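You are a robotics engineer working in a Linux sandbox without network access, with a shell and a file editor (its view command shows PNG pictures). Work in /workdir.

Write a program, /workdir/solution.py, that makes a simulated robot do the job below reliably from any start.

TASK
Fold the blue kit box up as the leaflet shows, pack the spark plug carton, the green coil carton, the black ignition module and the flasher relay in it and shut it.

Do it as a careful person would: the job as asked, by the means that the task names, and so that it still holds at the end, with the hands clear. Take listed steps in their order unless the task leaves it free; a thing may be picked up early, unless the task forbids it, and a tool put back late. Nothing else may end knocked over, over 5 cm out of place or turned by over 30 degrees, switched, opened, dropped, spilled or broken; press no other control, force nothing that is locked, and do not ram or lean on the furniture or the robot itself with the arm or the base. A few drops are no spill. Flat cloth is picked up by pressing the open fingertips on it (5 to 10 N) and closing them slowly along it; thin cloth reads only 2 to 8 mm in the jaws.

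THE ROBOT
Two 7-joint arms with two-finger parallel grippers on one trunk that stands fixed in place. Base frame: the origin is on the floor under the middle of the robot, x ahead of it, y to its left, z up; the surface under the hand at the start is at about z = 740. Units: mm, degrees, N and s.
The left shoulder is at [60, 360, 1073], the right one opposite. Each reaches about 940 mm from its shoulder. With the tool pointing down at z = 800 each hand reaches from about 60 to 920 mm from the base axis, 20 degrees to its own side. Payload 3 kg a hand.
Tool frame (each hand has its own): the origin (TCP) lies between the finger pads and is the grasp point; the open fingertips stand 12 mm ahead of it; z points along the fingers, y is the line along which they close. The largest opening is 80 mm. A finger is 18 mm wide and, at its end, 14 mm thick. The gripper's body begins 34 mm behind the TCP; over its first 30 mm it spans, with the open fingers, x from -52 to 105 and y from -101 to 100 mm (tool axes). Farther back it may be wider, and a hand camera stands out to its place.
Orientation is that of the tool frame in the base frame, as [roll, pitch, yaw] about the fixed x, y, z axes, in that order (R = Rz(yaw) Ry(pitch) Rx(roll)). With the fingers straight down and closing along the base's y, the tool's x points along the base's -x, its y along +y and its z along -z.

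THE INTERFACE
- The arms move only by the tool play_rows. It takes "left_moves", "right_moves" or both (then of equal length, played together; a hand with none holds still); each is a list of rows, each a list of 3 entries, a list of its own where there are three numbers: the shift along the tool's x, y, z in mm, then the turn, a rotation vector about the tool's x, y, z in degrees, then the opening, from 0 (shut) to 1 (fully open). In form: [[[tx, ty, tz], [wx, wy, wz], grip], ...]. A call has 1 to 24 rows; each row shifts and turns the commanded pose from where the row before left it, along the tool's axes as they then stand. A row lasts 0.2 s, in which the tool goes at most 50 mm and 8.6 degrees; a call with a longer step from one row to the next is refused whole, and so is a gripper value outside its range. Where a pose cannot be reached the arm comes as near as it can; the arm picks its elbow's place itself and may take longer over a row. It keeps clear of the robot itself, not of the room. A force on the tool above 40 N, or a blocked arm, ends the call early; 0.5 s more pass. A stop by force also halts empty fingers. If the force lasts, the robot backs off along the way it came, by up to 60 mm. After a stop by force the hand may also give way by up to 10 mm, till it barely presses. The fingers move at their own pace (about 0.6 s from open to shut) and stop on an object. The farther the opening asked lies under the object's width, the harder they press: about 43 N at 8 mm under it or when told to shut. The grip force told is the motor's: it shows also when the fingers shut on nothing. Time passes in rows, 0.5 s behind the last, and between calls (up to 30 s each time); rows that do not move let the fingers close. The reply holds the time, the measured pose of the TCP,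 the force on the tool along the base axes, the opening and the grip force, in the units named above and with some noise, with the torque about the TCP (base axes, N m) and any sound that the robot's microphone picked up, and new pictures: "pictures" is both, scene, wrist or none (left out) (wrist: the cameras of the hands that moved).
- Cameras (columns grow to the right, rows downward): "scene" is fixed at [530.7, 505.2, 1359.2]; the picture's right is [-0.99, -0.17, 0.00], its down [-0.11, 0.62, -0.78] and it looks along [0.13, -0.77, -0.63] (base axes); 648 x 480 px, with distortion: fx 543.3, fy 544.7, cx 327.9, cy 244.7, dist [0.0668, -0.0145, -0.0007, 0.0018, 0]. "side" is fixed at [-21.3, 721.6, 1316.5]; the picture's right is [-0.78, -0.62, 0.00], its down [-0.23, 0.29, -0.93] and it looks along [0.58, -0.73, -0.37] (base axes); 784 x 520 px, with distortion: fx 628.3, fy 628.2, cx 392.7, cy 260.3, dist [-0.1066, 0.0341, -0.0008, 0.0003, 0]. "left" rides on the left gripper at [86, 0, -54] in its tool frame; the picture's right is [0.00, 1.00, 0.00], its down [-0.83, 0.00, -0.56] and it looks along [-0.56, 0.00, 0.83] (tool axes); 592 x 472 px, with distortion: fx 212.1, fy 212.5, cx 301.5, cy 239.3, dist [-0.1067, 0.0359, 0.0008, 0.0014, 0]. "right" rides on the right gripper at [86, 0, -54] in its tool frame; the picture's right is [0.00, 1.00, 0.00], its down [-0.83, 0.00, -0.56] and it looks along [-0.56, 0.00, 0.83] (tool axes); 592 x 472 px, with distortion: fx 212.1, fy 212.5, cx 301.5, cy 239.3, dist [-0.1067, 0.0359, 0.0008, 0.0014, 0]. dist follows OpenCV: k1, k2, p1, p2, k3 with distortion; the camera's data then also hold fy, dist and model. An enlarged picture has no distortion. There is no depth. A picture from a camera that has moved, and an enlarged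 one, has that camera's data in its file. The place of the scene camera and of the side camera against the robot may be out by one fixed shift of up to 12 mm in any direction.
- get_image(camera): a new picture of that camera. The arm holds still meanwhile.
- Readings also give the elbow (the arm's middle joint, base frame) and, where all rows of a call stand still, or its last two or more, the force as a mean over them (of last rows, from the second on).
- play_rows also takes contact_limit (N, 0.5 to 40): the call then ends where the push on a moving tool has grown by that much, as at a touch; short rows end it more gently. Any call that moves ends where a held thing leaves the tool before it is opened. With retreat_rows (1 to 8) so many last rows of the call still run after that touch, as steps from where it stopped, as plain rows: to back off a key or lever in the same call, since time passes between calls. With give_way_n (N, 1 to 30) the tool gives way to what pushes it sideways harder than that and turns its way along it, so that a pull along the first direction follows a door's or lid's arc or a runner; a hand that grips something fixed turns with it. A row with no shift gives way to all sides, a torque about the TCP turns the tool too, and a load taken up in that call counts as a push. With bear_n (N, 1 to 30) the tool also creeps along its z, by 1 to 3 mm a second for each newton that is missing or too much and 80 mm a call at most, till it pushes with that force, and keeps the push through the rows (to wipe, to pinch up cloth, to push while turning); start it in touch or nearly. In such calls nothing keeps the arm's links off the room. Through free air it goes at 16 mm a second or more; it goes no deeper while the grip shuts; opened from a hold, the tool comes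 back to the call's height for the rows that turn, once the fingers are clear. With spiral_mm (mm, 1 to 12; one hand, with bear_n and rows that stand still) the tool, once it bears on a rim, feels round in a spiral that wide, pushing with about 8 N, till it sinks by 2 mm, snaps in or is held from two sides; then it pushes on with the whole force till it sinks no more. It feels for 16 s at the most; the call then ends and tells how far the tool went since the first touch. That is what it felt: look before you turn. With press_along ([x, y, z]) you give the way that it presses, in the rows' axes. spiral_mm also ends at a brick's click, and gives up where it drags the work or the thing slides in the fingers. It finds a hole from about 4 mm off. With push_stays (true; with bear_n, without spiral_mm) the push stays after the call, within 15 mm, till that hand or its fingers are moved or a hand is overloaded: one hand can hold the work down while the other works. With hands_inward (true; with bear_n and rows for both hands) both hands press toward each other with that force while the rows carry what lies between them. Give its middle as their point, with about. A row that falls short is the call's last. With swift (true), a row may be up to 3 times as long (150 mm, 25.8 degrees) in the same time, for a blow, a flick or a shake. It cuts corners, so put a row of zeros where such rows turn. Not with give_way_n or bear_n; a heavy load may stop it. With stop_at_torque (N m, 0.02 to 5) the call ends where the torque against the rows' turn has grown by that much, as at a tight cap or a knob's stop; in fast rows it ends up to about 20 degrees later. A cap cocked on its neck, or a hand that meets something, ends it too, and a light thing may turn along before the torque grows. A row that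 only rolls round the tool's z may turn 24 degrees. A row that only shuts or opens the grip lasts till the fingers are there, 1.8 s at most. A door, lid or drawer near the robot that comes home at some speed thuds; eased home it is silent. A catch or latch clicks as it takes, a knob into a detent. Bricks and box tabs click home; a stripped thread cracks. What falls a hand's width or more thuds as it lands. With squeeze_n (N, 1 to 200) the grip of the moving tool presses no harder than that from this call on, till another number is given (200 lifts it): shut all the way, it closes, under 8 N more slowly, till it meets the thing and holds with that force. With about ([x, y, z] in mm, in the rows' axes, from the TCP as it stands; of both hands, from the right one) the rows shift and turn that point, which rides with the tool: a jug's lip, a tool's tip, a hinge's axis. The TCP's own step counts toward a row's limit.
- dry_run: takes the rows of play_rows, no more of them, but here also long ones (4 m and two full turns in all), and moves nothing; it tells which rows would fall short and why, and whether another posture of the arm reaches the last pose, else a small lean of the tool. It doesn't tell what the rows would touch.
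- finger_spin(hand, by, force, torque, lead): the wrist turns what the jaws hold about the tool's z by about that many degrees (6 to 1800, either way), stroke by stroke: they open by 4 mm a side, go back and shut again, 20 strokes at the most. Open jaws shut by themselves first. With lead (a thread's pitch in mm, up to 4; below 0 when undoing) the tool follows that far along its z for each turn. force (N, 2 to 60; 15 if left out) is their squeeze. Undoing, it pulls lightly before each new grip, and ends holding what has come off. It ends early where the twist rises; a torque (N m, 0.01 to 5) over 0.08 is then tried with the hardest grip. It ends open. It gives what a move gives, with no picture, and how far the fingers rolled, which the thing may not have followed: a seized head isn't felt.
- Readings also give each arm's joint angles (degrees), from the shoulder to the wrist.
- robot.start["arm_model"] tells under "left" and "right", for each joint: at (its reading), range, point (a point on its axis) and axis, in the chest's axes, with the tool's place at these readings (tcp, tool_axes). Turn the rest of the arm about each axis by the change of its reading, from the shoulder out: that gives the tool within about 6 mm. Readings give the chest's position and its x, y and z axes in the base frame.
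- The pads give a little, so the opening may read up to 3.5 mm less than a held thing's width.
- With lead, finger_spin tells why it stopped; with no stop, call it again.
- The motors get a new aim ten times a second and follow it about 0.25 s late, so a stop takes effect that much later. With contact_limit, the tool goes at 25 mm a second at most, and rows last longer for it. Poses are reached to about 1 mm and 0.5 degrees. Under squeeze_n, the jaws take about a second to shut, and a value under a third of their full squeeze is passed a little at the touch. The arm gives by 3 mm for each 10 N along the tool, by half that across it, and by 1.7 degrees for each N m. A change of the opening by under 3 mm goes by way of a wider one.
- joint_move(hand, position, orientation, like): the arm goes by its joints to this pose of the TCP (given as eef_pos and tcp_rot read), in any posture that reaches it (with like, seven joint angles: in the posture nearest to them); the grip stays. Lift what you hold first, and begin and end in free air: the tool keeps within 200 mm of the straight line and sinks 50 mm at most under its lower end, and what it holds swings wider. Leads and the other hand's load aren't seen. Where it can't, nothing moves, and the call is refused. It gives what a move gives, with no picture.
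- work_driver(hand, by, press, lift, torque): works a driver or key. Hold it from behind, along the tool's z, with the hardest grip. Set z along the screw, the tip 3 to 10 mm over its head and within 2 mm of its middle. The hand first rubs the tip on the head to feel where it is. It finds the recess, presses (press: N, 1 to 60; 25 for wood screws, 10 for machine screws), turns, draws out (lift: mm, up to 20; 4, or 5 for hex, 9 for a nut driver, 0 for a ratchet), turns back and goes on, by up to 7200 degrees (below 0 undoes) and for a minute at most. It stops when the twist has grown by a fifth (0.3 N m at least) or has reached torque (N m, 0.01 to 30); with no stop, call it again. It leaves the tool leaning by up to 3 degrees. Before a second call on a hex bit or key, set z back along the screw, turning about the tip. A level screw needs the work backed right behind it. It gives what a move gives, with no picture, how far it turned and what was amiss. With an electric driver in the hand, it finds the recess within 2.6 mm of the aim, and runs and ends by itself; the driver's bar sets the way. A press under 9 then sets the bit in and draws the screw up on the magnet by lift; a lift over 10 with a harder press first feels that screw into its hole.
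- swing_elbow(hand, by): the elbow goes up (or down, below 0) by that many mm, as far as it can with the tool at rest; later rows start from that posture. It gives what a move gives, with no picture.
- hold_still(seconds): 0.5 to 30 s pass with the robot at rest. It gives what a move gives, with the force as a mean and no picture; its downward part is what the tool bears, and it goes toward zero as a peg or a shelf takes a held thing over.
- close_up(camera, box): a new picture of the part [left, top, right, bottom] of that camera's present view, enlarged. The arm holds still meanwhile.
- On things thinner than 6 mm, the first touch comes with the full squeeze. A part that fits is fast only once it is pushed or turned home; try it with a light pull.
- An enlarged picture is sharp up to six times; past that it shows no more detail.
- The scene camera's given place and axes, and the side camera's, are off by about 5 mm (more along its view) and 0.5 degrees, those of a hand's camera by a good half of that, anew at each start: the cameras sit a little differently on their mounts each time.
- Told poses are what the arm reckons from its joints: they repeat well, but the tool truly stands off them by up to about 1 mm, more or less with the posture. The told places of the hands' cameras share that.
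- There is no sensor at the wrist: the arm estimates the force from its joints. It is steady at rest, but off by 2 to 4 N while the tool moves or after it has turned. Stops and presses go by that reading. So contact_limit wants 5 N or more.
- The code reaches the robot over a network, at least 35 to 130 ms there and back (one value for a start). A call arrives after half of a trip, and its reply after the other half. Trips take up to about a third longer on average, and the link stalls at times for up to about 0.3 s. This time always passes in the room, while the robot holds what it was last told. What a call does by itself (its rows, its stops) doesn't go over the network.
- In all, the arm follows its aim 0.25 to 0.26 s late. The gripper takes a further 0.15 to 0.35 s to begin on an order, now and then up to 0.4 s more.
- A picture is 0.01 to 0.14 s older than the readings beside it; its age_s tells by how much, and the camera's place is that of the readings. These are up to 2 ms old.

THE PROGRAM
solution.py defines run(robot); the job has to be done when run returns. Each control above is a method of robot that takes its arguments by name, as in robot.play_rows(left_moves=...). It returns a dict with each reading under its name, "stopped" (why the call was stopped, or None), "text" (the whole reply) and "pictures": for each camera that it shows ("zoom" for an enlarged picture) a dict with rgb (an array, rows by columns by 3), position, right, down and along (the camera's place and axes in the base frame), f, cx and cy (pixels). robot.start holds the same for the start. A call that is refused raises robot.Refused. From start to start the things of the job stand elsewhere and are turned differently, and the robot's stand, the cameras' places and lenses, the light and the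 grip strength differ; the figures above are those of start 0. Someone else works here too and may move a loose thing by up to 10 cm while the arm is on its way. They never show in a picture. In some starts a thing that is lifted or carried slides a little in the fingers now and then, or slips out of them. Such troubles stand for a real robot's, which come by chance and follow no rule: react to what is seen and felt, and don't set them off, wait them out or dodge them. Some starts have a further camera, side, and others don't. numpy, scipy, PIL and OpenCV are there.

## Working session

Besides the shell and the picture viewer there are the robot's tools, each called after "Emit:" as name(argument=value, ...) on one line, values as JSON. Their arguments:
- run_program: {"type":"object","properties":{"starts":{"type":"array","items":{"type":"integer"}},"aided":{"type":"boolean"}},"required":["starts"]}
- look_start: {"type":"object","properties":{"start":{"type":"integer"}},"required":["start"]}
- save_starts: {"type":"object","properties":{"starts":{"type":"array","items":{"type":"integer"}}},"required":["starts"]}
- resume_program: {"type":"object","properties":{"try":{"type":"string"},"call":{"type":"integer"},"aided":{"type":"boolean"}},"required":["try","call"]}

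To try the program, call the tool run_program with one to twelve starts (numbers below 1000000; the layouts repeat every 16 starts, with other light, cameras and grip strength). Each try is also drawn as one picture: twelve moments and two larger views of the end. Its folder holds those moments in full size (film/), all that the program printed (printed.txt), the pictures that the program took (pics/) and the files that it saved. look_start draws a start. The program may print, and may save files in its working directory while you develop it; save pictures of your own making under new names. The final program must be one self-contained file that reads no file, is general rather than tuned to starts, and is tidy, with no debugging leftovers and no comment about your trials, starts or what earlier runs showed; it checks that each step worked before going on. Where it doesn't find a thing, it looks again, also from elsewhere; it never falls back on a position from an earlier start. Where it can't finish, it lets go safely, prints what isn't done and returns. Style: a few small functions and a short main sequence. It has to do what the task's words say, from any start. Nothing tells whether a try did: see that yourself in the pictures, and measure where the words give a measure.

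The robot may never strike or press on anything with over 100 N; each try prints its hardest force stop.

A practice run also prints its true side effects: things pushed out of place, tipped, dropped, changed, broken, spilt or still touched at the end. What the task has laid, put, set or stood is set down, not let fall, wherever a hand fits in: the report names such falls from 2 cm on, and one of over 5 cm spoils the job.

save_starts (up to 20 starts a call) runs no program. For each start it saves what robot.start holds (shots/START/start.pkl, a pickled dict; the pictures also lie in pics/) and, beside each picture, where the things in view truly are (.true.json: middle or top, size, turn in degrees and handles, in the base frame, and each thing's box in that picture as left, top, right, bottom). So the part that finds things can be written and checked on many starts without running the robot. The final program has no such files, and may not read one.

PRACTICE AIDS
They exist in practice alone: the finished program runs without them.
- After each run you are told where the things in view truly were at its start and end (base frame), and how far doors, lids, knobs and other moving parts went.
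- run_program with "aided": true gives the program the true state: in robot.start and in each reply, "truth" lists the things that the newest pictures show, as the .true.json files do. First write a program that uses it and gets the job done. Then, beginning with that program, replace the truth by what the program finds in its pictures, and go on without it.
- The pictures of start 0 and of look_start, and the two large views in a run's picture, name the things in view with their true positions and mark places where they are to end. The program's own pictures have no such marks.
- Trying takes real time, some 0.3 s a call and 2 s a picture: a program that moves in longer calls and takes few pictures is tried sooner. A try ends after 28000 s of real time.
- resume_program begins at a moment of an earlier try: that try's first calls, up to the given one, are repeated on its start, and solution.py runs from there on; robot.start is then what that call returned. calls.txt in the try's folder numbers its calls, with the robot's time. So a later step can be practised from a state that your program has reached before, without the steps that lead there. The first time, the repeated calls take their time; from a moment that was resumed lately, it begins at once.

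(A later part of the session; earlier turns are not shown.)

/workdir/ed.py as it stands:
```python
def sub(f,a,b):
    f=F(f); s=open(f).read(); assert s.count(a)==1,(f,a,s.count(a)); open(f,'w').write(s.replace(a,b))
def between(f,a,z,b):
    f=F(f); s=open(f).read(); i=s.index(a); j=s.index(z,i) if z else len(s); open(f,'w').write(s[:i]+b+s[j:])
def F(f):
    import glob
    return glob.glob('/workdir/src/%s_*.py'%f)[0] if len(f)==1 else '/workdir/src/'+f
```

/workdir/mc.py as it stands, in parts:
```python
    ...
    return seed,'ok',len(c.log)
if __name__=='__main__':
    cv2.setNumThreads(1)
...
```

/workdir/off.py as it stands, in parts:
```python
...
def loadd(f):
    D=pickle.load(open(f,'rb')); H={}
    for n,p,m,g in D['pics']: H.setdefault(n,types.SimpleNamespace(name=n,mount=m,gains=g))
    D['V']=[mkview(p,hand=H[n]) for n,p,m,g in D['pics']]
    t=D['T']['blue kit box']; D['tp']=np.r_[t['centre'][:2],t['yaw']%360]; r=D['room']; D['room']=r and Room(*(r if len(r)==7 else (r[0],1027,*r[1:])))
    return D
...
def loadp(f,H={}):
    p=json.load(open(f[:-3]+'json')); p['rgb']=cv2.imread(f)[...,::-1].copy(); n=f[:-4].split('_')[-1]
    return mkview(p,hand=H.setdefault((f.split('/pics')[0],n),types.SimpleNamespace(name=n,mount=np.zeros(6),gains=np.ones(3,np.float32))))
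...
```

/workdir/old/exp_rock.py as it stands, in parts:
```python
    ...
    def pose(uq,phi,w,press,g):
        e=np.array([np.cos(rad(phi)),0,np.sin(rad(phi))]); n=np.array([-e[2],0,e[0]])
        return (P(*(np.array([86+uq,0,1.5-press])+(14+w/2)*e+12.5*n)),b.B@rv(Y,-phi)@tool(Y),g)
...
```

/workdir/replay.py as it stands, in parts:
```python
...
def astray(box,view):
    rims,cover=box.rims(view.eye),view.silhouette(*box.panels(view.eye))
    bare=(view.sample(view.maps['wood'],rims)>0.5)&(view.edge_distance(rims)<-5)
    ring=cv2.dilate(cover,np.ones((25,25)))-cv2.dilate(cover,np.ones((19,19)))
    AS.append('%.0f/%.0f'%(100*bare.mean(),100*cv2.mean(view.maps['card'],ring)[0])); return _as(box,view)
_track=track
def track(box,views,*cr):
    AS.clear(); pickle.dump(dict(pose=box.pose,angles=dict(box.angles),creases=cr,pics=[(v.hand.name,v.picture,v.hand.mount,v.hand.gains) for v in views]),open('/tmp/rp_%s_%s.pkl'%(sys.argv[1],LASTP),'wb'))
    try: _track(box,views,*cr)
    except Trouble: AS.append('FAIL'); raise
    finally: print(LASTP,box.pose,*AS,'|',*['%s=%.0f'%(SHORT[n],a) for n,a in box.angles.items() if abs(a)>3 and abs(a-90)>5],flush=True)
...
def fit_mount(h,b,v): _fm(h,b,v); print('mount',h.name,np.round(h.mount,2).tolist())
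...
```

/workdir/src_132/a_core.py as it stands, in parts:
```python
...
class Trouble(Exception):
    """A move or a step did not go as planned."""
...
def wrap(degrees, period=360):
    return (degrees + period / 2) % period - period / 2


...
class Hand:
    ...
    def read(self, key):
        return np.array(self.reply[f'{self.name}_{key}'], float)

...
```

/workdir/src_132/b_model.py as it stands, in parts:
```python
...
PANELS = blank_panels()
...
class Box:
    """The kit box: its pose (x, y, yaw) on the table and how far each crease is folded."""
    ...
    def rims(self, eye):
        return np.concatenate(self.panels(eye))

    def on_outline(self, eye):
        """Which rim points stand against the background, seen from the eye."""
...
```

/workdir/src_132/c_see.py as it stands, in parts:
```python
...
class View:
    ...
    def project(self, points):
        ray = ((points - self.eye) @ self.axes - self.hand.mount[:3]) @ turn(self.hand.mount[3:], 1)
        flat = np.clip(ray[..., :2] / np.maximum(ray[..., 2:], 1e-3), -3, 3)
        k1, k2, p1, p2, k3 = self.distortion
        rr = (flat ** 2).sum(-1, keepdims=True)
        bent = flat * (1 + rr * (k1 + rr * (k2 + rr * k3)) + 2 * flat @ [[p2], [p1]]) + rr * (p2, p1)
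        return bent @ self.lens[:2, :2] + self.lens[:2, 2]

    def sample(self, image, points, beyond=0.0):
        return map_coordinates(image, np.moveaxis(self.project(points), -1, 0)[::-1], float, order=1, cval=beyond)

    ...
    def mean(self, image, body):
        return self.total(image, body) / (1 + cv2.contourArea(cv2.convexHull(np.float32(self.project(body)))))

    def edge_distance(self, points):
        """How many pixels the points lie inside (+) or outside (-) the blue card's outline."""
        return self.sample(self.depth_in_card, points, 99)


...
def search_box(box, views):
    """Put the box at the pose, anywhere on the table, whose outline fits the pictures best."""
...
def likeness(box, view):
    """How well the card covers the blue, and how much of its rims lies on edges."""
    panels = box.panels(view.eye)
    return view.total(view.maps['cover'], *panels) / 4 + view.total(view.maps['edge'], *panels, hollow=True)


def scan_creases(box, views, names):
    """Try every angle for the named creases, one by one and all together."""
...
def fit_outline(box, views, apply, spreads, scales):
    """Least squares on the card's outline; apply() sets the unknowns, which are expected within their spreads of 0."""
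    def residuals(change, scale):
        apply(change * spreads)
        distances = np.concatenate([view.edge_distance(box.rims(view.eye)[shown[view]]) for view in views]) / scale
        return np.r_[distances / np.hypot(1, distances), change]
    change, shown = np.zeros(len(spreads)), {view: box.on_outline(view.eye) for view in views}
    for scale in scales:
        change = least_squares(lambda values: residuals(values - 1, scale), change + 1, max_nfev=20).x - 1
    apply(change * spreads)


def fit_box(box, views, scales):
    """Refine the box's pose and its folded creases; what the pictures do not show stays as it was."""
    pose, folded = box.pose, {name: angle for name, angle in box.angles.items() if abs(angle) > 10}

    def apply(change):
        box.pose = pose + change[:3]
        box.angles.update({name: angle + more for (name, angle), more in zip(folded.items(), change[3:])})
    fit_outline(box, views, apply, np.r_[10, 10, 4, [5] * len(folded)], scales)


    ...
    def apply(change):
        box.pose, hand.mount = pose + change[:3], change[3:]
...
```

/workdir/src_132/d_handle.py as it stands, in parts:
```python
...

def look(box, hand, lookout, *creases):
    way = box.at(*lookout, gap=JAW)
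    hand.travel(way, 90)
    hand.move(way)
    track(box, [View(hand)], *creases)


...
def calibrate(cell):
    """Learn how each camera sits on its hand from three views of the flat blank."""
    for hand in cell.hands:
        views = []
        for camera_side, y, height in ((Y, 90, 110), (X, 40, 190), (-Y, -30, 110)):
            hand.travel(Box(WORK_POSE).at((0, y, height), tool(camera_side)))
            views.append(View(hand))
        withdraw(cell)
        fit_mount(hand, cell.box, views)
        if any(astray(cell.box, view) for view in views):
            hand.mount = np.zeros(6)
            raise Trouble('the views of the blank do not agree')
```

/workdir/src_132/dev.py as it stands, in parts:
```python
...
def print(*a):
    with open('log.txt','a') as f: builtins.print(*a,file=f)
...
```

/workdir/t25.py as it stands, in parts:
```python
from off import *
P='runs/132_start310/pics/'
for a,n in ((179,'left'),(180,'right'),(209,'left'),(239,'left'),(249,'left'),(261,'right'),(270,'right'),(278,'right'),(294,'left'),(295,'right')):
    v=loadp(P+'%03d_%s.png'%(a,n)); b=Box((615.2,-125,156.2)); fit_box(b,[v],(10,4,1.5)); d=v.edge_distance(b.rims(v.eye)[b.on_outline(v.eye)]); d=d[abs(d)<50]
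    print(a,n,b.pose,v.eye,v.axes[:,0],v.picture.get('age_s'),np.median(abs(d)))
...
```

```bash
cd /workdir && cat > t26.py <<'E'
from off import *
import off, multiprocessing as mp
cv2.setNumThreads(1)
old=off.fit_outline
def new(box, views, apply, spreads, scales):
    def residuals(change, scale):
        apply(change * spreads)
        distances = np.concatenate([view.edge_distance(box.rims(view.eye)[shown[view]]) for view in views]) / scale
        return np.r_[distances / np.hypot(1, distances), change]
    change = np.zeros(len(spreads)); outline={view: box.on_outline(view.eye) for view in views}
    for scale in scales:
        shown={}
        for view in views:
            px=view.project(box.rims(view.eye)); shown[view]=outline[view]&((px>12)&(px<np.subtract(view.clear.shape[::-1],12))).all(1)
        change = least_squares(lambda values: residuals(values - 1, scale), change + 1, max_nfev=20).x - 1
        apply(change * spreads)
def one(f):
    D=loadd(f); V=D['V']; h=V[0].hand; g=np.random.default_rng(1); out=[]
    P0=[D['tp']+g.normal(0,1,3)*(3,3,.5) for _ in range(4)]
    for fn in (old,new):
        off.fit_outline=fn; o=[]
        for p0 in P0:
            h.mount=np.zeros(6); b=Box(p0); fit_mount(h,b,V)
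            d=np.concatenate([v.edge_distance(b.rims(v.eye)[b.on_outline(v.eye)]) for v in V])
            o.append(np.r_[b.pose-D['tp'],h.mount,np.median(abs(d[abs(d)<50]))])
        out.append(o)
    return out
if __name__=='__main__':
    fs=sorted(glob.glob('runs/1[012][1-9]_*/d*_mount.pkl')); fs=[f for f in fs if '126_' not in f]
    with mp.Pool() as P: R=np.array(P.map(one,fs))
    print(R.shape)
    for k in (0,1):
        A=R[:,k]; print('rms',np.sqrt((A**2).mean((0,1))),'\nmax',abs(A).max((0,1)),'\nspread mean',np.ptp(A,axis=1).mean(0),'\nspread max',np.ptp(A,axis=1).max(0))
    P='runs/132_start310/pics/'
    for fn in (old,new):
        off.fit_outline=fn; b=Box((615.2,-125,156.2))
        for n,S in (('left',(209,239,249)),('right',(261,270,278))):
            V=[loadp(P+'%03d_%s.png'%(a,n)) for a in S]; h=V[0].hand; h.mount=np.zeros(6); fit_mount(h,b,V); print(n,b.pose,h.mount)
E
nproc; time timeout 570 python3 t26.py
```

```text
2
(62, 2, 4, 10)
rms [0.84 0.93 0.42 2.05 1.78 3.38 0.23 0.25 0.26 0.44] 
max [2.07 2.22 1.37 4.77 4.26 7.83 0.77 0.61 0.78 0.57] 
spread mean [0.02 0.03 0.03 0.11 0.04 0.01 0.   0.02 0.03 0.01] 
spread max [0.17 0.2  0.19 0.42 0.2  0.09 0.02 0.09 0.16 0.02]
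rms [0.84 0.93 0.42 2.06 1.79 3.38 0.23 0.24 0.26 0.44] 
max [2.07 2.21 1.33 4.73 4.03 7.83 0.76 0.6  0.73 0.59] 
spread mean [0.02 0.03 0.03 0.1  0.04 0.01 0.   0.02 0.02 0.01] 
spread max [0.09 0.11 0.11 0.44 0.15 0.05 0.01 0.09 0.11 0.02]
left [ 615.23 -121.93  155.19] [ 1.35 -1.04 -6.95 -0.23 -0.06  0.06]
right [ 616.36 -121.37  154.2 ] [ 5.54 -3.61  0.22 -0.24 -0.55  1.76]
left [ 615.22 -121.9   155.19] [ 1.26 -1.01 -6.93 -0.23 -0.05  0.05]
right [ 614.74 -122.45  155.86] [ 2.13 -4.71 -0.45 -0.25  0.31  0.36]
real	2m37.658s
user	5m4.372s
sys	0m1.963s
```

```bash
cd /workdir && cat > e1.py <<'E'
from ed import *
sub('c','''    def sample(self''','''    def frames(self, points):
        """Which points lie well within the picture."""
        pixels = self.project(points)
        return ((pixels > 12) & (pixels + 12 < self.clear.shape[::-1])).all(1)

    def sample(self''')
between('c','    change, shown = np.zeros','\n\ndef fit_box','''    change, outline = np.zeros(len(spreads)), {view: box.on_outline(view.eye) for view in views}
    for scale in scales:
        shown = {view: outline[view] & view.frames(box.rims(view.eye)) for view in views}
        change = least_squares(lambda values: residuals(values - 1, scale), change + 1, max_nfev=20).x - 1
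        apply(change * spreads)
''')
between('d','def track(','def look(','''def refit(box, views, search, creases):
    """A copy of the box, fitted to the views."""
    seen = Box(box.pose, dict(box.angles))
    if search:
        search_box(seen, views)
    fit_box(seen, views, (8, 4, 1.5) if search else (4, 1.5))
    scan_creases(seen, views, creases)
    fit_box(seen, views, (2, 1))
    return seen


def track(box, views, *creases):
    """Bring the box's pose and the named creases up to date.

    If that fails and there are views from both sides, search for the box, then doubt every crease; the best fit counts.
    """
    fits, every = {}, [*PANELS][1:]
    fallbacks = [(True, creases), (False, every), (True, every)] if len(views) > 1 else []
    for search, names in [(False, creases), *fallbacks]:
        fits[refit(box, views, search, names)] = names
        best = max(fits, key=lambda seen: sum(likeness(seen, view) for view in views))
        if not any(astray(best, view) for view in views):
            box.pose = best.pose
            return box.angles.update({name: best.angles[name] for name in fits[best]})
    raise Trouble('the box does not look as expected')


''')
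sub('d',"        if any(astray(cell.box, view) for view in views):\n","        if np.abs(hand.mount[3:]).max() > 1.5 or any(astray(cell.box, view) for view in views):\n")
E
python3 e1.py; cat > t27.py <<'E'
from off import *
import multiprocessing as mp
cv2.setNumThreads(1)
O={}; exec(''.join(open(f).read() for f in sorted(glob.glob('/workdir/src_132/[a-e]_*.py'))),O)
def one(f):
    D=loadd(f); out=[]
    for T,B in ((O['track'],O['Box']),(track,Box)):
        b=B(D['pose'],dict(D['angles']))
        try: T(b,D['V'],*D['creases']); ok=1
        except Exception as e: ok=0
        ce=[abs(b.angles[n]-D['T'][n]['now']) for n in D['creases'] if n in D['fresh']]
        out.append(np.r_[(b.pose-D['tp'])[:2],wrap(b.pose[2]-D['tp'][2]),max(ce+[0]),1-ok]*('blue kit box' in D['fresh']))
    return out
if __name__=='__main__':
    fs=sorted(glob.glob('runs/12[79]_*/d*_box.pkl'))
    with mp.Pool() as P: R=np.array(P.map(one,fs))
    print(R.shape)
    for k in (0,1): print('rms',np.sqrt((R[:,k]**2).mean(0)),'max',abs(R[:,k]).max(0))
    for f,r in zip(fs,R):
        if (abs(r[0]-r[1])>(1,1,.6,5,0)).any(): print(f,*r)
E
time timeout 575 python3 t27.py
```

```text
real	9m35.008s
user	0m0.860s
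sys	0m0.077s
```

```bash
cd /workdir && pkill -f t27.py; sed -i "s/_box.pkl'))/_box.pkl'))[::5]/" t27.py; export OMP_NUM_THREADS=1 OPENBLAS_NUM_THREADS=1; time timeout 400 python3 t27.py; timeout 170 python3 replay.py 132_start310 2>&1 | cut -c1-130 | awk 'NR<=2||/mount/||/^(295|665|7[0-9][0-9])_/'
```

```text
(134, 2, 5)
rms [1.75 1.52 0.51 8.16 0.  ] max [ 6.15  5.82  1.65 50.7   0.  ]
rms [1.65 1.53 0.54 8.16 0.  ] max [ 6.15  5.84  2.1  50.7   0.  ]
runs/127_start208/d0215_box.pkl [-0.56  1.06  0.68  0.    0.  ] [-1.83  0.58  0.78  0.    0.  ]
runs/127_start212/d0101_box.pkl [-1.23  2.77 -0.09  0.    0.  ] [-2.88 -3.24 -0.24  0.    0.  ]
runs/127_start214/d0098_box.pkl [ 3.55  0.63 -0.36  0.    0.  ] [ 3.01 -0.7  -0.34  0.    0.  ]
runs/127_start214/d0275_box.pkl [ 4.03  0.66 -0.09  0.    0.  ] [-1.01 -2.22  1.2   0.    0.  ]
runs/129_start215/d0058_box.pkl [-4.97  1.21  0.25  0.    0.  ] [-1.34  0.49 -0.55  0.    0.  ]
runs/129_start221/d0150_box.pkl [3.53 0.59 0.41 0.   0.  ] [-0.5  -0.47  1.38  0.    0.  ]
014_right [ 662.4 -209.3  156.7] 28/21 0/0 0/0 |
pick flasher relay [761.6  -8.6   0. ] False
mount left [1.28, -0.99, -6.94, -0.23, -0.05, 0.05]
mount right [2.13, -4.71, -0.45, -0.25, 0.31, 0.36]
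295_right [ 613.  -120.9  156. ] 0/0 0/0 |
665_right [ 593.8 -117.6  178.5] 0/0 1/0 |
702_right [ 597.8 -120.4  178. ] 0/0 | flap=20
710_left [ 597.  -119.8  177.4] 0/0 | flap=20
766_right [ 598.5 -120.9  177.7] 0/0 | BW=36 flap=20
779_right [ 597.1 -120.4  178.1] 0/0 0/0 | BW=36 flap=20
782_left [ 595.  -119.7  177.4] 0/0 | BW=36 flap=20
783_right [ 595.  -119.7  177.4] 11/15 FAIL | flap=20
real	2m3.459s
user	3m50.753s
sys	0m2.502s
```

```bash
cd /workdir; cat src/[a-f]_*.py > solution.py; timeout 500 python3 fake.py 2>&1 | tail -3; cp -r src src_133; md5sum solution.py
```

```text
643 [ 590. -110.  180.] []
9537f00bf53256a9fe9e5afb81fc062e  solution.py
```

Emit:
run_program(starts=[312,313,314,315,316,317,318,319,320,321,322,326], aided=false)

```text
start 312: the program ran to its end; ended at 1534 s after 1112 calls; force stops 0; side effects: none; picture: runs/133_start312/film.png
truly, at the start (base frame, mm): blue kit box middle [692.0, -93.0, 741.0], turned 177.0 degrees; spark plug carton middle [876.0, -511.0, 752.0], turned -179.0 degrees; blue kit box inside top [692.0, -94.0, 742.0], turned 177.0 degrees; green coil carton middle [658.0, -501.0, 762.0], turned -29.0 degrees; black ignition module middle [590.0, 140.0, 751.0], turned 46.0 degrees; flasher relay middle [751.0, 150.0, 760.0], turned 35.0 degrees; blue kit box right lid wing middle [580.0, -289.0, 741.0], turned to 0.0 degrees (shut 90.0, open 0.0); blue kit box inner wall middle [700.0, 64.0, 741.0], turned to -0.0 degrees (shut 90.0, open 0.0); blue kit box wall top middle [699.0, 36.0, 741.0], turned to -0.0 degrees (shut 90.0, open 0.0); blue kit box right back ear middle [576.0, -187.0, 741.0], turned to 0.0 degrees (shut 90.0, open 0.0); blue kit box front wall middle [697.0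, 8.0, 741.0], turned to -0.0 degrees (shut 90.0, open 0.0); blue kit box right front ear middle [586.0, 14.0, 741.0], turned to -0.0 degrees (shut 90.0, open 0.0); blue kit box lid middle [683.0, -290.0, 741.0], turned to 0.0 degrees (shut 90.0, open 0.0); blue kit box lid flap middle [678.0, -383.0, 741.0], turned to 0.0 degrees (shut 90.0, open 0.0); blue kit box left front ear middle [809.0, 3.0, 741.0], turned to -0.0 degrees (shut 90.0, open 0.0); blue kit box back wall middle [687.0, -193.0, 741.0], turned to -0.0 degrees (shut 90.0, open 0.0)
truly, at the end (base frame, mm): blue kit box middle [609.0, -113.0, 741.0], turned 177.0 degrees; spark plug carton middle [647.0, -116.0, 754.0], turned -93.0 degrees; blue kit box inside top [609.0, -114.0, 742.0], turned 177.0 degrees; green coil carton middle [602.0, -153.0, 764.0], turned -96.0 degrees; black ignition module middle [592.0, -84.0, 753.0], turned -95.0 degrees; flasher relay middle [550.0, -112.0, 762.0], turned 61.0 degrees; blue kit box wall top middle [614.0, -40.0, 793.0], turned to 89.4 degrees (shut 90.0, open 0.0); blue kit box back wall middle [605.0, -188.0, 767.0], turned to 87.7 degrees (shut 90.0, open 0.0); blue kit box right front ear middle [557.0, -37.0, 767.0], turned to 89.6 degrees (shut 90.0, open 0.0); blue kit box front wall middle [614.0, -38.0, 767.0], turned to 89.5 degrees (shut 90.0, open 0.0); blue kit box right back ear middle [547.0, -182.0, 767.0], turned to 89.5 degrees (shut 90.0, open 0.0); blue kit box inner wall middle [613.0, -43.0, 767.0], turned to 89.8 degrees (shut 90.0, open 0.0); blue kit box lid flap middle [613.0, -47.0, 769.0], turned to 86.9 degrees (shut 90.0, open 0.0); blue kit box left back ear middle [663.0, -189.0, 767.0], turned to 89.5 degrees (shut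 90.0, open 0.0); folded blue t-shirt middle [647.0, 451.0, 769.0], turned -89.0 degrees; blue kit box left front ear middle [670.0, -44.0, 767.0], turned to 89.6 degrees (shut 90.0, open 0.0)
truly, parts that move: blue kit box right lid wing turns from 90 (shut) to 0 (open) degrees: 0 at the start, 0 to 153 on the way, 90.4 at the end; blue kit box inner wall turns from 90 (shut) to 0 (open) degrees: -0 at the start, -0 to 105.4 on the way, 89.8 at the end; blue kit box wall top turns from 90 (shut) to 0 (open) degrees: -0 at the start, -0.5 to 102.3 on the way, 89.4 at the end; blue kit box right back ear turns from 90 (shut) to 0 (open) degrees: 0 at the start, -47.2 to 152.5 on the way, 89.5 at the end; blue kit box front wall turns from 90 (shut) to 0 (open) degrees: -0 at the start, -0 to 90.5 on the way, 89.5 at the end; blue kit box right front ear turns from 90 (shut) to 0 (open) degrees: -0 at the start, -47.3 to 153.4 on the way, 89.6 at the end; blue kit box lid turns from 90 (shut) to 0 (open) degrees: 0 at the start, -1.1 to 93 on the way, 93 at the end; blue kit box lid flap turns from 90 (shut) to 0 (open) degrees: 0 at the start, 0 to 105.4 on the way, 86.9 at the end

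start 313: the program ran to its end; ended at 1601 s after 1132 calls; force stops 0; side effects: none; picture: runs/133_start313/film.png
truly, at the start (base frame, mm): blue kit box middle [667.0, -218.0, 741.0], turned -6.0 degrees; spark plug carton middle [727.0, -511.0, 752.0], turned -112.0 degrees; blue kit box inside top [667.0, -217.0, 742.0], turned -6.0 degrees; green coil carton middle [570.0, -546.0, 762.0], turned -95.0 degrees; black ignition module middle [673.0, 182.0, 751.0], turned -128.0 degrees; flasher relay middle [547.0, 131.0, 760.0], turned -85.0 degrees; blue kit box left front ear middle [546.0, -308.0, 741.0], turned to -0.0 degrees (shut 90.0, open 0.0); blue kit box left lid wing middle [584.0, -8.0, 741.0], turned to 0.0 degrees (shut 90.0, open 0.0); blue kit box inner wall middle [652.0, -375.0, 741.0], turned to -0.0 degrees (shut 90.0, open 0.0); blue kit box left side middle [555.0, -207.0, 741.0], turned to -0.0 degrees (shut 90.0, open 0.0); blue kit box wall top middle [654.0, -347.0, 741.0], turned to -0.0 degrees (shut 90.0, open 0.0); blue kit box front wall middle [657.0, -319.0, 741.0], turned to -0.0 degrees (shut 90.0, open 0.0); blue kit box left back ear middle [566.0, -108.0, 741.0], turned to 0.0 degrees (shut 90.0, open 0.0); blue kit box lid flap middle [695.0, 71.0, 741.0], turned to 0.0 degrees (shut 90.0, open 0.0); blue kit box lid middle [686.0, -22.0, 741.0], turned to 0.0 degrees (shut 90.0, open 0.0); blue kit box back wall middle [677.0, -118.0, 741.0], turned to -0.0 degrees (shut 90.0, open 0.0)
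truly, at the end (base frame, mm): blue kit box middle [599.0, -118.0, 741.0], turned 179.0 degrees; spark plug carton middle [639.0, -119.0, 754.0], turned -91.0 degrees; blue kit box inside top [599.0, -119.0, 742.0], turned 179.0 degrees; green coil carton middle [596.0, -157.0, 764.0], turned -1.0 degrees; black ignition module middle [586.0, -89.0, 753.0], turned 89.0 degrees; flasher relay middle [542.0, -119.0, 762.0], turned -32.0 degrees; blue kit box wall top middle [600.0, -45.0, 793.0], turned to 94.3 degrees (shut 90.0, open 0.0); blue kit box back wall middle [599.0, -193.0, 767.0], turned to 87.7 degrees (shut 90.0, open 0.0); blue kit box right back ear middle [540.0, -189.0, 767.0], turned to 89.5 degrees (shut 90.0, open 0.0); blue kit box left back ear middle [657.0, -191.0, 767.0], turned to 89.5 degrees (shut 90.0, open 0.0); blue kit box front wall middle [600.0, -43.0, 767.0], turned to 89.5 degrees (shut 90.0, open 0.0); blue kit box right front ear middle [543.0, -45.0, 767.0], turned to 89.6 degrees (shut 90.0, open 0.0); blue kit box inner wall middle [600.0, -48.0, 767.0], turned to 84.9 degrees (shut 90.0, open 0.0); blue kit box lid flap middle [600.0, -51.0, 770.0], turned to 87.3 degrees (shut 90.0, open 0.0); blue kit box left front ear middle [657.0, -46.0, 767.0], turned to 89.6 degrees (shut 90.0, open 0.0); blue kit box lid middle [599.0, -123.0, 793.0], turned to 92.5 degrees (shut 90.0, open 0.0)
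truly, parts that move: blue kit box left front ear turns from 90 (shut) to 0 (open) degrees: -0 at the start, -44.1 to 154.1 on the way, 89.6 at the end; blue kit box left lid wing turns from 90 (shut) to 0 (open) degrees: 0 at the start, 0 to 153.9 on the way, 91.4 at the end; blue kit box inner wall turns from 90 (shut) to 0 (open) degrees: -0 at the start, -0 to 108.9 on the way, 84.9 at the end; blue kit box left side turns from 90 (shut) to 0 (open) degrees: -0 at the start, -0.1 to 153.5 on the way, 89.6 at the end; blue kit box wall top turns from 90 (shut) to 0 (open) degrees: -0 at the start, -0.5 to 102.6 on the way, 94.3 at the end; blue kit box front wall turns from 90 (shut) to 0 (open) degrees: -0 at the start, -0 to 90.5 on the way, 89.5 at the end; blue kit box left back ear turns from 90 (shut) to 0 (open) degrees: 0 at the start, -44 to 152.8 on the way, 89.5 at the end; blue kit box lid flap turns from 90 (shut) to 0 (open) degrees: 0 at the start, 0 to 105.8 on the way, 87.3 at the end

start 314: the program ran to its end; ended at 1540 s after 1100 calls; force stops 0; side effects: none; picture: runs/133_start314/film.png
truly, at the start (base frame, mm): blue kit box middle [715.0, -181.0, 741.0], turned -179.0 degrees; spark plug carton middle [637.0, -544.0, 752.0], turned -169.0 degrees; blue kit box inside top [715.0, -182.0, 742.0], turned -179.0 degrees; green coil carton middle [742.0, -517.0, 764.0], turned -105.0 degrees; black ignition module middle [884.0, 132.0, 751.0], turned 145.0 degrees; flasher relay middle [770.0, 39.0, 760.0], turned -83.0 degrees; blue kit box right back ear middle [605.0, -283.0, 741.0], turned to 0.0 degrees (shut 90.0, open 0.0); blue kit box right lid wing middle [616.0, -384.0, 741.0], turned to 0.0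 degrees (shut 90.0, open 0.0); blue kit box right side middle [603.0, -183.0, 741.0], turned to -0.0 degrees (shut 90.0, open 0.0); blue kit box back wall middle [717.0, -282.0, 741.0], turned to -0.0 degrees (shut 90.0, open 0.0); blue kit box lid middle [719.0, -379.0, 741.0], turned to -0.0 degrees (shut 90.0, open 0.0); blue kit box right front ear middle [601.0, -82.0, 741.0], turned to -0.0 degrees (shut 90.0, open 0.0); blue kit box inner wall middle [712.0, -24.0, 741.0], turned to -0.0 degrees (shut 90.0, open 0.0); blue kit box wall top middle [712.0, -52.0, 741.0], turned to -0.0 degrees (shut 90.0, open 0.0); blue kit box lid flap middle [720.0, -472.0, 741.0], turned to -0.0 degrees (shut 90.0, open 0.0); blue kit box front wall middle [713.0, -80.0, 741.0], turned to -0.0 degrees (shut 90.0, open 0.0)
truly, at the end (base frame, mm): blue kit box middle [592.0, -110.0, 741.0], turned -180.0 degrees; spark plug carton middle [632.0, -111.0, 754.0], turned -91.0 degrees; blue kit box inside top [592.0, -111.0, 742.0], turned -180.0 degrees; green coil carton middle [585.0, -150.0, 764.0], turned 179.0 degrees; black ignition module middle [578.0, -84.0, 753.0], turned 90.0 degrees; flasher relay middle [541.0, -130.0, 762.0], turned -29.0 degrees; blue kit box wall top middle [591.0, -37.0, 793.0], turned to 90.5 degrees (shut 90.0, open 0.0); blue kit box front wall middle [591.0, -35.0, 767.0], turned to 89.5 degrees (shut 90.0, open 0.0); blue kit box back wall middle [592.0, -185.0, 767.0], turned to 87.7 degrees (shut 90.0, open 0.0); blue kit box inner wall middle [592.0, -40.0, 767.0], turned to 88.7 degrees (shut 90.0, open 0.0); blue kit box lid flap middle [592.0, -43.0, 770.0], turned to 87.3 degrees (shut 90.0, open 0.0); blue kit box right front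 ear middle [535.0, -37.0, 766.0], turned to 89.6 degrees (shut 90.0, open 0.0); blue kit box right back ear middle [534.0, -182.0, 766.0], turned to 89.5 degrees (shut 90.0, open 0.0); blue kit box left front ear middle [648.0, -37.0, 767.0], turned to 89.6 degrees (shut 90.0, open 0.0); blue kit box left back ear middle [651.0, -182.0, 767.0], turned to 89.5 degrees (shut 90.0, open 0.0); folded blue t-shirt middle [647.0, 451.0, 769.0], turned -89.0 degrees
truly, parts that move: blue kit box right back ear turns from 90 (shut) to 0 (open) degrees: 0 at the start, -42.4 to 153.6 on the way, 89.5 at the end; blue kit box right lid wing turns from 90 (shut) to 0 (open) degrees: 0 at the start, -1.1 to 151.7 on the way, 90 at the end; blue kit box right side turns from 90 (shut) to 0 (open) degrees: -0 at the start, -0.6 to 153.1 on the way, 90.7 at the end; blue kit box back wall turns from 90 (shut) to 0 (open) degrees: -0 at the start, -1.6 to 90.5 on the way, 87.7 at the end; blue kit box lid turns from 90 (shut) to 0 (open) degrees: -0 at the start, -0.9 to 92.6 on the way, 92.6 at the end; blue kit box right front ear turns from 90 (shut) to 0 (open) degrees: -0 at the start, -42.5 to 154 on the way, 89.6 at the end; blue kit box inner wall turns from 90 (shut) to 0 (open) degrees: -0 at the start, -0 to 110 on the way, 88.7 at the end; blue kit box wall top turns from 90 (shut) to 0 (open) degrees: -0 at the start, -0.5 to 102.7 on the way, 90.5 at the end

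start 315: the program ran to its end; ended at 1586 s after 1150 calls; force stops 0; side effects: none; picture: runs/133_start315/film.png
truly, at the start (base frame, mm): blue kit box middle [695.0, -29.0, 741.0], turned 164.0 degrees; spark plug carton middle [678.0, -525.0, 752.0], turned -135.0 degrees; blue kit box inside top [695.0, -30.0, 742.0], turned 164.0 degrees; green coil carton middle [787.0, -440.0, 762.0], turned -99.0 degrees; black ignition module middle [547.0, 184.0, 751.0], turned 57.0 degrees; flasher relay middle [634.0, 169.0, 760.0], turned 13.0 degrees; blue kit box right lid wing middle [542.0, -195.0, 741.0], turned to 0.0 degrees (shut 90.0, open 0.0); blue kit box lid flap middle [617.0, -309.0, 741.0], turned to 0.0 degrees (shut 90.0, open 0.0); blue kit box lid middle [642.0, -219.0, 741.0], turned to 0.0 degrees (shut 90.0, open 0.0); blue kit box right back ear middle [561.0, -95.0, 741.0], turned to 0.0 degrees (shut 90.0, open 0.0); blue kit box back wall middle [668.0, -126.0, 741.0], turned to -0.0 degrees (shut 90.0, open 0.0); blue kit box left lid wing middle [740.0, -250.0, 741.0], turned to 0.0 degrees (shut 90.0, open 0.0); blue kit box right front ear middle [615.0, 99.0, 741.0], turned to -0.0 degrees (shut 90.0, open 0.0); blue kit box inner wall middle [738.0, 122.0, 741.0], turned to -0.0 degrees (shut 90.0, open 0.0); blue kit box wall top middle [730.0, 95.0, 741.0], turned to -0.0 degrees (shut 90.0, open 0.0); blue kit box front wall middle [723.0, 68.0, 741.0], turned to -0.0 degrees (shut 90.0, open 0.0)
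truly, at the end (base frame, mm): blue kit box middle [599.0, -117.0, 741.0], turned 179.0 degrees; spark plug carton middle [638.0, -118.0, 754.0], turned -91.0 degrees; blue kit box inside top [599.0, -118.0, 742.0], turned 179.0 degrees; green coil carton middle [589.0, -156.0, 764.0], turned -91.0 degrees; black ignition module middle [583.0, -91.0, 753.0], turned -91.0 degrees; flasher relay middle [546.0, -136.0, 762.0], turned 69.0 degrees; blue kit box wall top middle [600.0, -44.0, 793.0], turned to 90.8 degrees (shut 90.0, open 0.0); blue kit box back wall middle [598.0, -192.0, 767.0], turned to 87.7 degrees (shut 90.0, open 0.0); blue kit box right back ear middle [539.0, -188.0, 767.0], turned to 89.5 degrees (shut 90.0, open 0.0); blue kit box left back ear middle [656.0, -190.0, 767.0], turned to 89.5 degrees (shut 90.0, open 0.0); blue kit box front wall middle [600.0, -42.0, 767.0], turned to 89.5 degrees (shut 90.0, open 0.0); blue kit box right front ear middle [543.0, -43.0, 767.0], turned to 89.6 degrees (shut 90.0, open 0.0); blue kit box inner wall middle [600.0, -47.0, 767.0], turned to 88.4 degrees (shut 90.0, open 0.0); blue kit box lid flap middle [600.0, -50.0, 770.0], turned to 87.1 degrees (shut 90.0, open 0.0); blue kit box left front ear middle [657.0, -45.0, 767.0], turned to 89.6 degrees (shut 90.0, open 0.0); blue kit box lid middle [599.0, -122.0, 792.0], turned to 92.7 degrees (shut 90.0, open 0.0)
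truly, parts that move: blue kit box right lid wing turns from 90 (shut) to 0 (open) degrees: 0 at the start, 0 to 151 on the way, 89.9 at the end; blue kit box lid flap turns from 90 (shut) to 0 (open) degrees: 0 at the start, 0 to 104.5 on the way, 87.1 at the end; blue kit box lid turns from 90 (shut) to 0 (open) degrees: 0 at the start, -1.4 to 92.7 on the way, 92.7 at the end; blue kit box right back ear turns from 90 (shut) to 0 (open) degrees: 0 at the start, -46.9 to 151 on the way, 89.5 at the end; blue kit box back wall turns from 90 (shut) to 0 (open) degrees: -0 at the start, -6 to 90.5 on the way, 87.7 at the end; blue kit box left lid wing turns from 90 (shut) to 0 (open) degrees: 0 at the start, 0 to 151.5 on the way, 90.2 at the end; blue kit box right front ear turns from 90 (shut) to 0 (open) degrees: -0 at the start, -47 to 153.8 on the way, 89.6 at the end; blue kit box inner wall turns from 90 (shut) to 0 (open) degrees: -0 at the start, -0 to 107.5 on the way, 88.4 at the end

start 316: the program ran to its end; ended at 1792 s after 1245 calls; force stops 1, the hardest at 40 N; side effects: none; picture: runs/133_start316/film.png
truly, at the start (base frame, mm): blue kit box middle [693.0, -53.0, 741.0], turned -177.0 degrees; spark plug carton middle [773.0, -409.0, 752.0], turned 55.0 degrees; blue kit box inside top [693.0, -54.0, 742.0], turned -177.0 degrees; green coil carton middle [681.0, -592.0, 762.0], turned -145.0 degrees; black ignition module middle [713.0, 221.0, 751.0], turned -13.0 degrees; flasher relay middle [553.0, 165.0, 760.0], turned 101.0 degrees; blue kit box right front ear middle [576.0, 43.0, 741.0], turned to -0.0 degrees (shut 90.0, open 0.0); blue kit box inner wall middle [685.0, 104.0, 741.0], turned to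 -0.0 degrees (shut 90.0, open 0.0); blue kit box right lid wing middle [600.0, -259.0, 741.0], turned to 0.0 degrees (shut 90.0, open 0.0); blue kit box wall top middle [686.0, 76.0, 741.0], turned to -0.0 degrees (shut 90.0, open 0.0); blue kit box front wall middle [688.0, 48.0, 741.0], turned to -0.0 degrees (shut 90.0, open 0.0); blue kit box lid flap middle [706.0, -343.0, 741.0], turned to 0.0 degrees (shut 90.0, open 0.0); blue kit box right side middle [581.0, -58.0, 741.0], turned to -0.0 degrees (shut 90.0, open 0.0); blue kit box lid middle [702.0, -250.0, 741.0], turned to 0.0 degrees (shut 90.0, open 0.0); blue kit box right back ear middle [586.0, -158.0, 741.0], turned to 0.0 degrees (shut 90.0, open 0.0); blue kit box left front ear middle [799.0, 54.0, 741.0], turned to -0.0 degrees (shut 90.0, open 0.0)
truly, at the end (base frame, mm): blue kit box middle [595.0, -99.0, 741.0], turned 180.0 degrees; spark plug carton middle [635.0, -100.0, 754.0], turned 88.0 degrees; blue kit box inside top [595.0, -100.0, 742.0], turned 180.0 degrees; green coil carton middle [586.0, -139.0, 764.0], turned -91.0 degrees; black ignition module middle [584.0, -70.0, 753.0], turned -91.0 degrees; flasher relay middle [540.0, -101.0, 762.0], turned 160.0 degrees; blue kit box wall top middle [596.0, -26.0, 793.0], turned to 91.5 degrees (shut 90.0, open 0.0); blue kit box front wall middle [596.0, -24.0, 767.0], turned to 89.5 degrees (shut 90.0, open 0.0); blue kit box inner wall middle [596.0, -29.0, 767.0], turned to 87.7 degrees (shut 90.0, open 0.0); blue kit box lid flap middle [596.0, -33.0, 770.0], turned to 87.2 degrees (shut 90.0, open 0.0); blue kit box right front ear middle [539.0, -26.0, 767.0], turned to 89.6 degrees (shut 90.0, open 0.0); blue kit box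 left front ear middle [653.0, -27.0, 767.0], turned to 89.6 degrees (shut 90.0, open 0.0); blue kit box back wall middle [594.0, -174.0, 767.0], turned to 87.7 degrees (shut 90.0, open 0.0); blue kit box right back ear middle [536.0, -171.0, 767.0], turned to 89.5 degrees (shut 90.0, open 0.0); blue kit box left back ear middle [653.0, -172.0, 767.0], turned to 89.5 degrees (shut 90.0, open 0.0); blue kit box lid middle [595.0, -104.0, 792.0], turned to 92.7 degrees (shut 90.0, open 0.0)
truly, parts that move: blue kit box right front ear turns from 90 (shut) to 0 (open) degrees: -0 at the start, -33.3 to 153.6 on the way, 89.6 at the end; blue kit box inner wall turns from 90 (shut) to 0 (open) degrees: -0 at the start, -0 to 108.5 on the way, 87.7 at the end; blue kit box right lid wing turns from 90 (shut) to 0 (open) degrees: 0 at the start, 0 to 152.2 on the way, 90.7 at the end; blue kit box wall top turns from 90 (shut) to 0 (open) degrees: -0 at the start, -0.4 to 102.2 on the way, 91.5 at the end; blue kit box front wall turns from 90 (shut) to 0 (open) degrees: -0 at the start, -0 to 90.5 on the way, 89.5 at the end; blue kit box lid flap turns from 90 (shut) to 0 (open) degrees: 0 at the start, 0 to 102.3 on the way, 87.2 at the end; blue kit box right side turns from 90 (shut) to 0 (open) degrees: -0 at the start, -0.1 to 151.2 on the way, 89.3 at the end; blue kit box lid turns from 90 (shut) to 0 (open) degrees: 0 at the start, -1.1 to 92.7 on the way, 92.7 at the end

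start 317: the program ran to its end; ended at 1471 s after 1036 calls; force stops 0; side effects: none; picture: runs/133_start317/film.png
truly, at the start (base frame, mm): blue kit box middle [675.0, -188.0, 741.0], turned -179.0 degrees; spark plug carton middle [626.0, -479.0, 754.0], turned 3.0 degrees; blue kit box inside top [675.0, -189.0, 742.0], turned -179.0 degrees; green coil carton middle [759.0, -534.0, 762.0], turned -13.0 degrees; black ignition module middle [643.0, 178.0, 751.0], turned -38.0 degrees; flasher relay middle [784.0, 125.0, 760.0], turned -126.0 degrees; blue kit box right lid wing middle [575.0, -391.0, 741.0], turned to 0.0 degrees (shut 90.0, open 0.0); blue kit box right back ear middle [565.0, -289.0, 741.0], turned to 0.0 degrees (shut 90.0, open 0.0); blue kit box lid middle [678.0, -386.0, 741.0], turned to -0.0 degrees (shut 90.0, open 0.0); blue kit box right front ear middle [562.0, -88.0, 741.0], turned to 0.0 degrees (shut 90.0, open 0.0); blue kit box inner wall middle [673.0, -31.0, 741.0], turned to -0.0 degrees (shut 90.0, open 0.0); blue kit box back wall middle [677.0, -289.0, 741.0], turned to 0.0 degrees (shut 90.0, open 0.0); blue kit box right side middle [563.0, -189.0, 741.0], turned to 0.0 degrees (shut 90.0, open 0.0); blue kit box wall top middle [673.0, -59.0, 741.0], turned to -0.0 degrees (shut 90.0, open 0.0); blue kit box lid flap middle [679.0, -478.0, 741.0], turned to -0.0 degrees (shut 90.0, open 0.0); blue kit box front wall middle [674.0, -87.0, 741.0], turned to -0.0 degrees (shut 90.0, open 0.0)
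truly, at the end (base frame, mm): blue kit box middle [595.0, -113.0, 741.0], turned 179.0 degrees; spark plug carton middle [635.0, -115.0, 754.0], turned 90.0 degrees; blue kit box inside top [595.0, -114.0, 742.0], turned 179.0 degrees; green coil carton middle [586.0, -151.0, 764.0], turned 90.0 degrees; black ignition module middle [582.0, -84.0, 753.0], turned -90.0 degrees; flasher relay middle [544.0, -127.0, 762.0], turned -92.0 degrees; blue kit box wall top middle [596.0, -40.0, 793.0], turned to 91.3 degrees (shut 90.0, open 0.0); blue kit box back wall middle [594.0, -189.0, 767.0], turned to 87.7 degrees (shut 90.0, open 0.0); blue kit box right back ear middle [536.0, -185.0, 767.0], turned to 89.5 degrees (shut 90.0, open 0.0); blue kit box front wall middle [596.0, -38.0, 767.0], turned to 89.5 degrees (shut 90.0, open 0.0); blue kit box left back ear middle [653.0, -186.0, 767.0], turned to 89.5 degrees (shut 90.0, open 0.0); blue kit box inner wall middle [596.0, -43.0, 767.0], turned to 87.9 degrees (shut 90.0, open 0.0); blue kit box lid flap middle [596.0, -47.0, 770.0], turned to 87.3 degrees (shut 90.0, open 0.0); blue kit box right front ear middle [539.0, -40.0, 767.0], turned to 89.6 degrees (shut 90.0, open 0.0); blue kit box left front ear middle [653.0, -41.0, 767.0], turned to 89.6 degrees (shut 90.0, open 0.0); blue kit box lid middle [595.0, -119.0, 793.0], turned to 92.6 degrees (shut 90.0, open 0.0)
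truly, parts that move: blue kit box right lid wing turns from 90 (shut) to 0 (open) degrees: 0 at the start, -0.6 to 151.9 on the way, 90.1 at the end; blue kit box right back ear turns from 90 (shut) to 0 (open) degrees: 0 at the start, -39.3 to 152.6 on the way, 89.5 at the end; blue kit box lid turns from 90 (shut) to 0 (open) degrees: -0 at the start, -1.7 to 92.6 on the way, 92.6 at the end; blue kit box right front ear turns from 90 (shut) to 0 (open) degrees: 0 at the start, -39.3 to 154.4 on the way, 89.6 at the end; blue kit box inner wall turns from 90 (shut) to 0 (open) degrees: -0 at the start, -0 to 107.1 on the way, 87.9 at the end; blue kit box back wall turns from 90 (shut) to 0 (open) degrees: 0 at the start, -3 to 90.5 on the way, 87.7 at the end; blue kit box right side turns from 90 (shut) to 0 (open) degrees: 0 at the start, -0.1 to 152.4 on the way, 89.3 at the end; blue kit box wall top turns from 90 (shut) to 0 (open) degrees: -0 at the start, -0.5 to 102.5 on the way, 91.3 at the end

start 318: the program ran to its end; ended at 1626 s after 1073 calls; force stops 0; side effects: none; picture: runs/133_start318/film.png
truly, at the start (base frame, mm): blue kit box middle [697.0, -172.0, 741.0], turned -169.0 degrees; spark plug carton middle [553.0, -625.0, 752.0], turned 82.0 degrees; blue kit box inside top [697.0, -173.0, 742.0], turned -169.0 degrees; green coil carton middle [656.0, -557.0, 762.0], turned 24.0 degrees; black ignition module middle [686.0, 118.0, 751.0], turned -149.0 degrees; flasher relay middle [606.0, 99.0, 760.0], turned -37.0 degrees; blue kit box inner wall middle [666.0, -18.0, 741.0], turned to -0.0 degrees (shut 90.0, open 0.0); blue kit box wall top middle [672.0, -45.0, 741.0], turned to -0.0 degrees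 (shut 90.0, open 0.0); blue kit box front wall middle [677.0, -73.0, 741.0], turned to -0.0 degrees (shut 90.0, open 0.0); blue kit box left front ear middle [787.0, -51.0, 741.0], turned to -0.0 degrees (shut 90.0, open 0.0); blue kit box right back ear middle [606.0, -291.0, 741.0], turned to 0.0 degrees (shut 90.0, open 0.0); blue kit box right lid wing middle [635.0, -389.0, 741.0], turned to 0.0 degrees (shut 90.0, open 0.0); blue kit box right front ear middle [567.0, -94.0, 741.0], turned to -0.0 degrees (shut 90.0, open 0.0); blue kit box right side middle [587.0, -193.0, 741.0], turned to -0.0 degrees (shut 90.0, open 0.0); blue kit box left side middle [807.0, -150.0, 741.0], turned to -0.0 degrees (shut 90.0, open 0.0); folded blue t-shirt middle [647.0, 451.0, 769.0], turned -89.0 degrees
truly, at the end (base frame, mm): blue kit box middle [600.0, -113.0, 741.0], turned 179.0 degrees; spark plug carton middle [639.0, -114.0, 754.0], turned -91.0 degrees; blue kit box inside top [600.0, -114.0, 742.0], turned 179.0 degrees; green coil carton middle [591.0, -152.0, 764.0], turned -1.0 degrees; black ignition module middle [585.0, -86.0, 753.0], turned 90.0 degrees; flasher relay middle [542.0, -114.0, 762.0], turned 34.0 degrees; blue kit box wall top middle [601.0, -40.0, 793.0], turned to 92.3 degrees (shut 90.0, open 0.0); blue kit box back wall middle [599.0, -188.0, 767.0], turned to 87.7 degrees (shut 90.0, open 0.0); blue kit box front wall middle [601.0, -38.0, 767.0], turned to 89.5 degrees (shut 90.0, open 0.0); blue kit box right back ear middle [541.0, -184.0, 767.0], turned to 89.5 degrees (shut 90.0, open 0.0); blue kit box right front ear middle [544.0, -39.0, 767.0], turned to 89.6 degrees (shut 90.0, open 0.0); blue kit box inner wall middle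 [601.0, -43.0, 767.0], turned to 86.9 degrees (shut 90.0, open 0.0); blue kit box lid flap middle [601.0, -46.0, 770.0], turned to 87.0 degrees (shut 90.0, open 0.0); blue kit box left back ear middle [657.0, -186.0, 767.0], turned to 89.5 degrees (shut 90.0, open 0.0); folded blue t-shirt middle [647.0, 451.0, 769.0], turned -89.0 degrees; blue kit box left front ear middle [658.0, -41.0, 767.0], turned to 89.6 degrees (shut 90.0, open 0.0)
truly, parts that move: blue kit box inner wall turns from 90 (shut) to 0 (open) degrees: -0 at the start, -0 to 108.3 on the way, 86.9 at the end; blue kit box wall top turns from 90 (shut) to 0 (open) degrees: -0 at the start, -0.5 to 102.4 on the way, 92.3 at the end; blue kit box front wall turns from 90 (shut) to 0 (open) degrees: -0 at the start, -0 to 90.5 on the way, 89.5 at the end; blue kit box left front ear turns from 90 (shut) to 0 (open) degrees: -0 at the start, -40.1 to 153.6 on the way, 89.6 at the end; blue kit box right back ear turns from 90 (shut) to 0 (open) degrees: 0 at the start, -47 to 152.8 on the way, 89.5 at the end; blue kit box right lid wing turns from 90 (shut) to 0 (open) degrees: 0 at the start, 0 to 152.6 on the way, 91 at the end; blue kit box right front ear turns from 90 (shut) to 0 (open) degrees: -0 at the start, -47 to 154.2 on the way, 89.6 at the end; blue kit box right side turns from 90 (shut) to 0 (open) degrees: -0 at the start, -1.8 to 154.2 on the way, 89.4 at the end

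start 319: the program ran to its end; ended at 1644 s after 1185 calls; force stops 2, the hardest at 40 N; side effects: none; picture: runs/133_start319/film.png
truly, at the start (base frame, mm): blue kit box middle [672.0, -60.0, 741.0], turned 172.0 degrees; spark plug carton middle [647.0, -560.0, 752.0], turned 175.0 degrees; blue kit box inside top [672.0, -61.0, 742.0], turned 172.0 degrees; green coil carton middle [631.0, -442.0, 762.0], turned 40.0 degrees; black ignition module middle [586.0, 175.0, 751.0], turned -83.0 degrees; flasher relay middle [683.0, 185.0, 760.0], turned -2.0 degrees; blue kit box right lid wing middle [543.0, -246.0, 741.0], turned to 0.0 degrees (shut 90.0, open 0.0); blue kit box lid flap middle [633.0, -348.0, 741.0], turned to 0.0 degrees (shut 90.0, open 0.0); blue kit box lid middle [646.0, -256.0, 741.0], turned to 0.0 degrees (shut 90.0, open 0.0); blue kit box right front ear middle [575.0, 55.0, 741.0], turned to -0.0 degrees (shut 90.0, open 0.0); blue kit box right back ear middle [548.0, -145.0, 741.0], turned to 0.0 degrees (shut 90.0, open 0.0); blue kit box back wall middle [659.0, -160.0, 741.0], turned to -0.0 degrees (shut 90.0, open 0.0); blue kit box left lid wing middle [747.0, -273.0, 741.0], turned to 0.0 degrees (shut 90.0, open 0.0); blue kit box right side middle [561.0, -45.0, 741.0], turned to -0.0 degrees (shut 90.0, open 0.0); blue kit box inner wall middle [693.0, 95.0, 741.0], turned to -0.0 degrees (shut 90.0, open 0.0); blue kit box wall top middle [689.0, 68.0, 741.0], turned to -0.0 degrees (shut 90.0, open 0.0)
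truly, at the end (base frame, mm): blue kit box middle [597.0, -111.0, 741.0], turned 179.0 degrees; spark plug carton middle [631.0, -113.0, 754.0], turned -91.0 degrees; blue kit box inside top [597.0, -112.0, 742.0], turned 179.0 degrees; green coil carton middle [589.0, -152.0, 764.0], turned -1.0 degrees; black ignition module middle [577.0, -84.0, 753.0], turned -92.0 degrees; flasher relay middle [534.0, -113.0, 762.0], turned 25.0 degrees; blue kit box wall top middle [598.0, -39.0, 793.0], turned to 89.0 degrees (shut 90.0, open 0.0); blue kit box back wall middle [596.0, -187.0, 767.0], turned to 87.7 degrees (shut 90.0, open 0.0); blue kit box front wall middle [598.0, -36.0, 767.0], turned to 89.5 degrees (shut 90.0, open 0.0); blue kit box right back ear middle [538.0, -183.0, 767.0], turned to 89.5 degrees (shut 90.0, open 0.0); blue kit box inner wall middle [598.0, -42.0, 767.0], turned to 90.2 degrees (shut 90.0, open 0.0); blue kit box right front ear middle [541.0, -38.0, 767.0], turned to 89.6 degrees (shut 90.0, open 0.0); blue kit box lid flap middle [598.0, -45.0, 770.0], turned to 87.0 degrees (shut 90.0, open 0.0); blue kit box left back ear middle [655.0, -184.0, 767.0], turned to 89.5 degrees (shut 90.0, open 0.0); blue kit box left front ear middle [655.0, -40.0, 767.0], turned to 89.6 degrees (shut 90.0, open 0.0); blue kit box lid middle [597.0, -117.0, 792.0], turned to 92.8 degrees (shut 90.0, open 0.0)
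truly, parts that move: blue kit box right lid wing turns from 90 (shut) to 0 (open) degrees: 0 at the start, 0 to 150.6 on the way, 89.6 at the end; blue kit box lid flap turns from 90 (shut) to 0 (open) degrees: 0 at the start, 0 to 104.2 on the way, 87 at the end; blue kit box lid turns from 90 (shut) to 0 (open) degrees: 0 at the start, -1.1 to 92.8 on the way, 92.8 at the end; blue kit box right front ear turns from 90 (shut) to 0 (open) degrees: -0 at the start, -33.9 to 153.7 on the way, 89.6 at the end; blue kit box right back ear turns from 90 (shut) to 0 (open) degrees: 0 at the start, -33.8 to 153.5 on the way, 89.5 at the end; blue kit box back wall turns from 90 (shut) to 0 (open) degrees: -0 at the start, -5 to 90.5 on the way, 87.7 at the end; blue kit box left lid wing turns from 90 (shut) to 0 (open) degrees: 0 at the start, 0 to 155 on the way, 90.8 at the end; blue kit box right side turns from 90 (shut) to 0 (open) degrees: -0 at the start, -0 to 151.3 on the way, 89.3 at the end

start 320: the program ran to its end; ended at 1778 s after 1195 calls; force stops 0; side effects: none; picture: runs/133_start320/film.png
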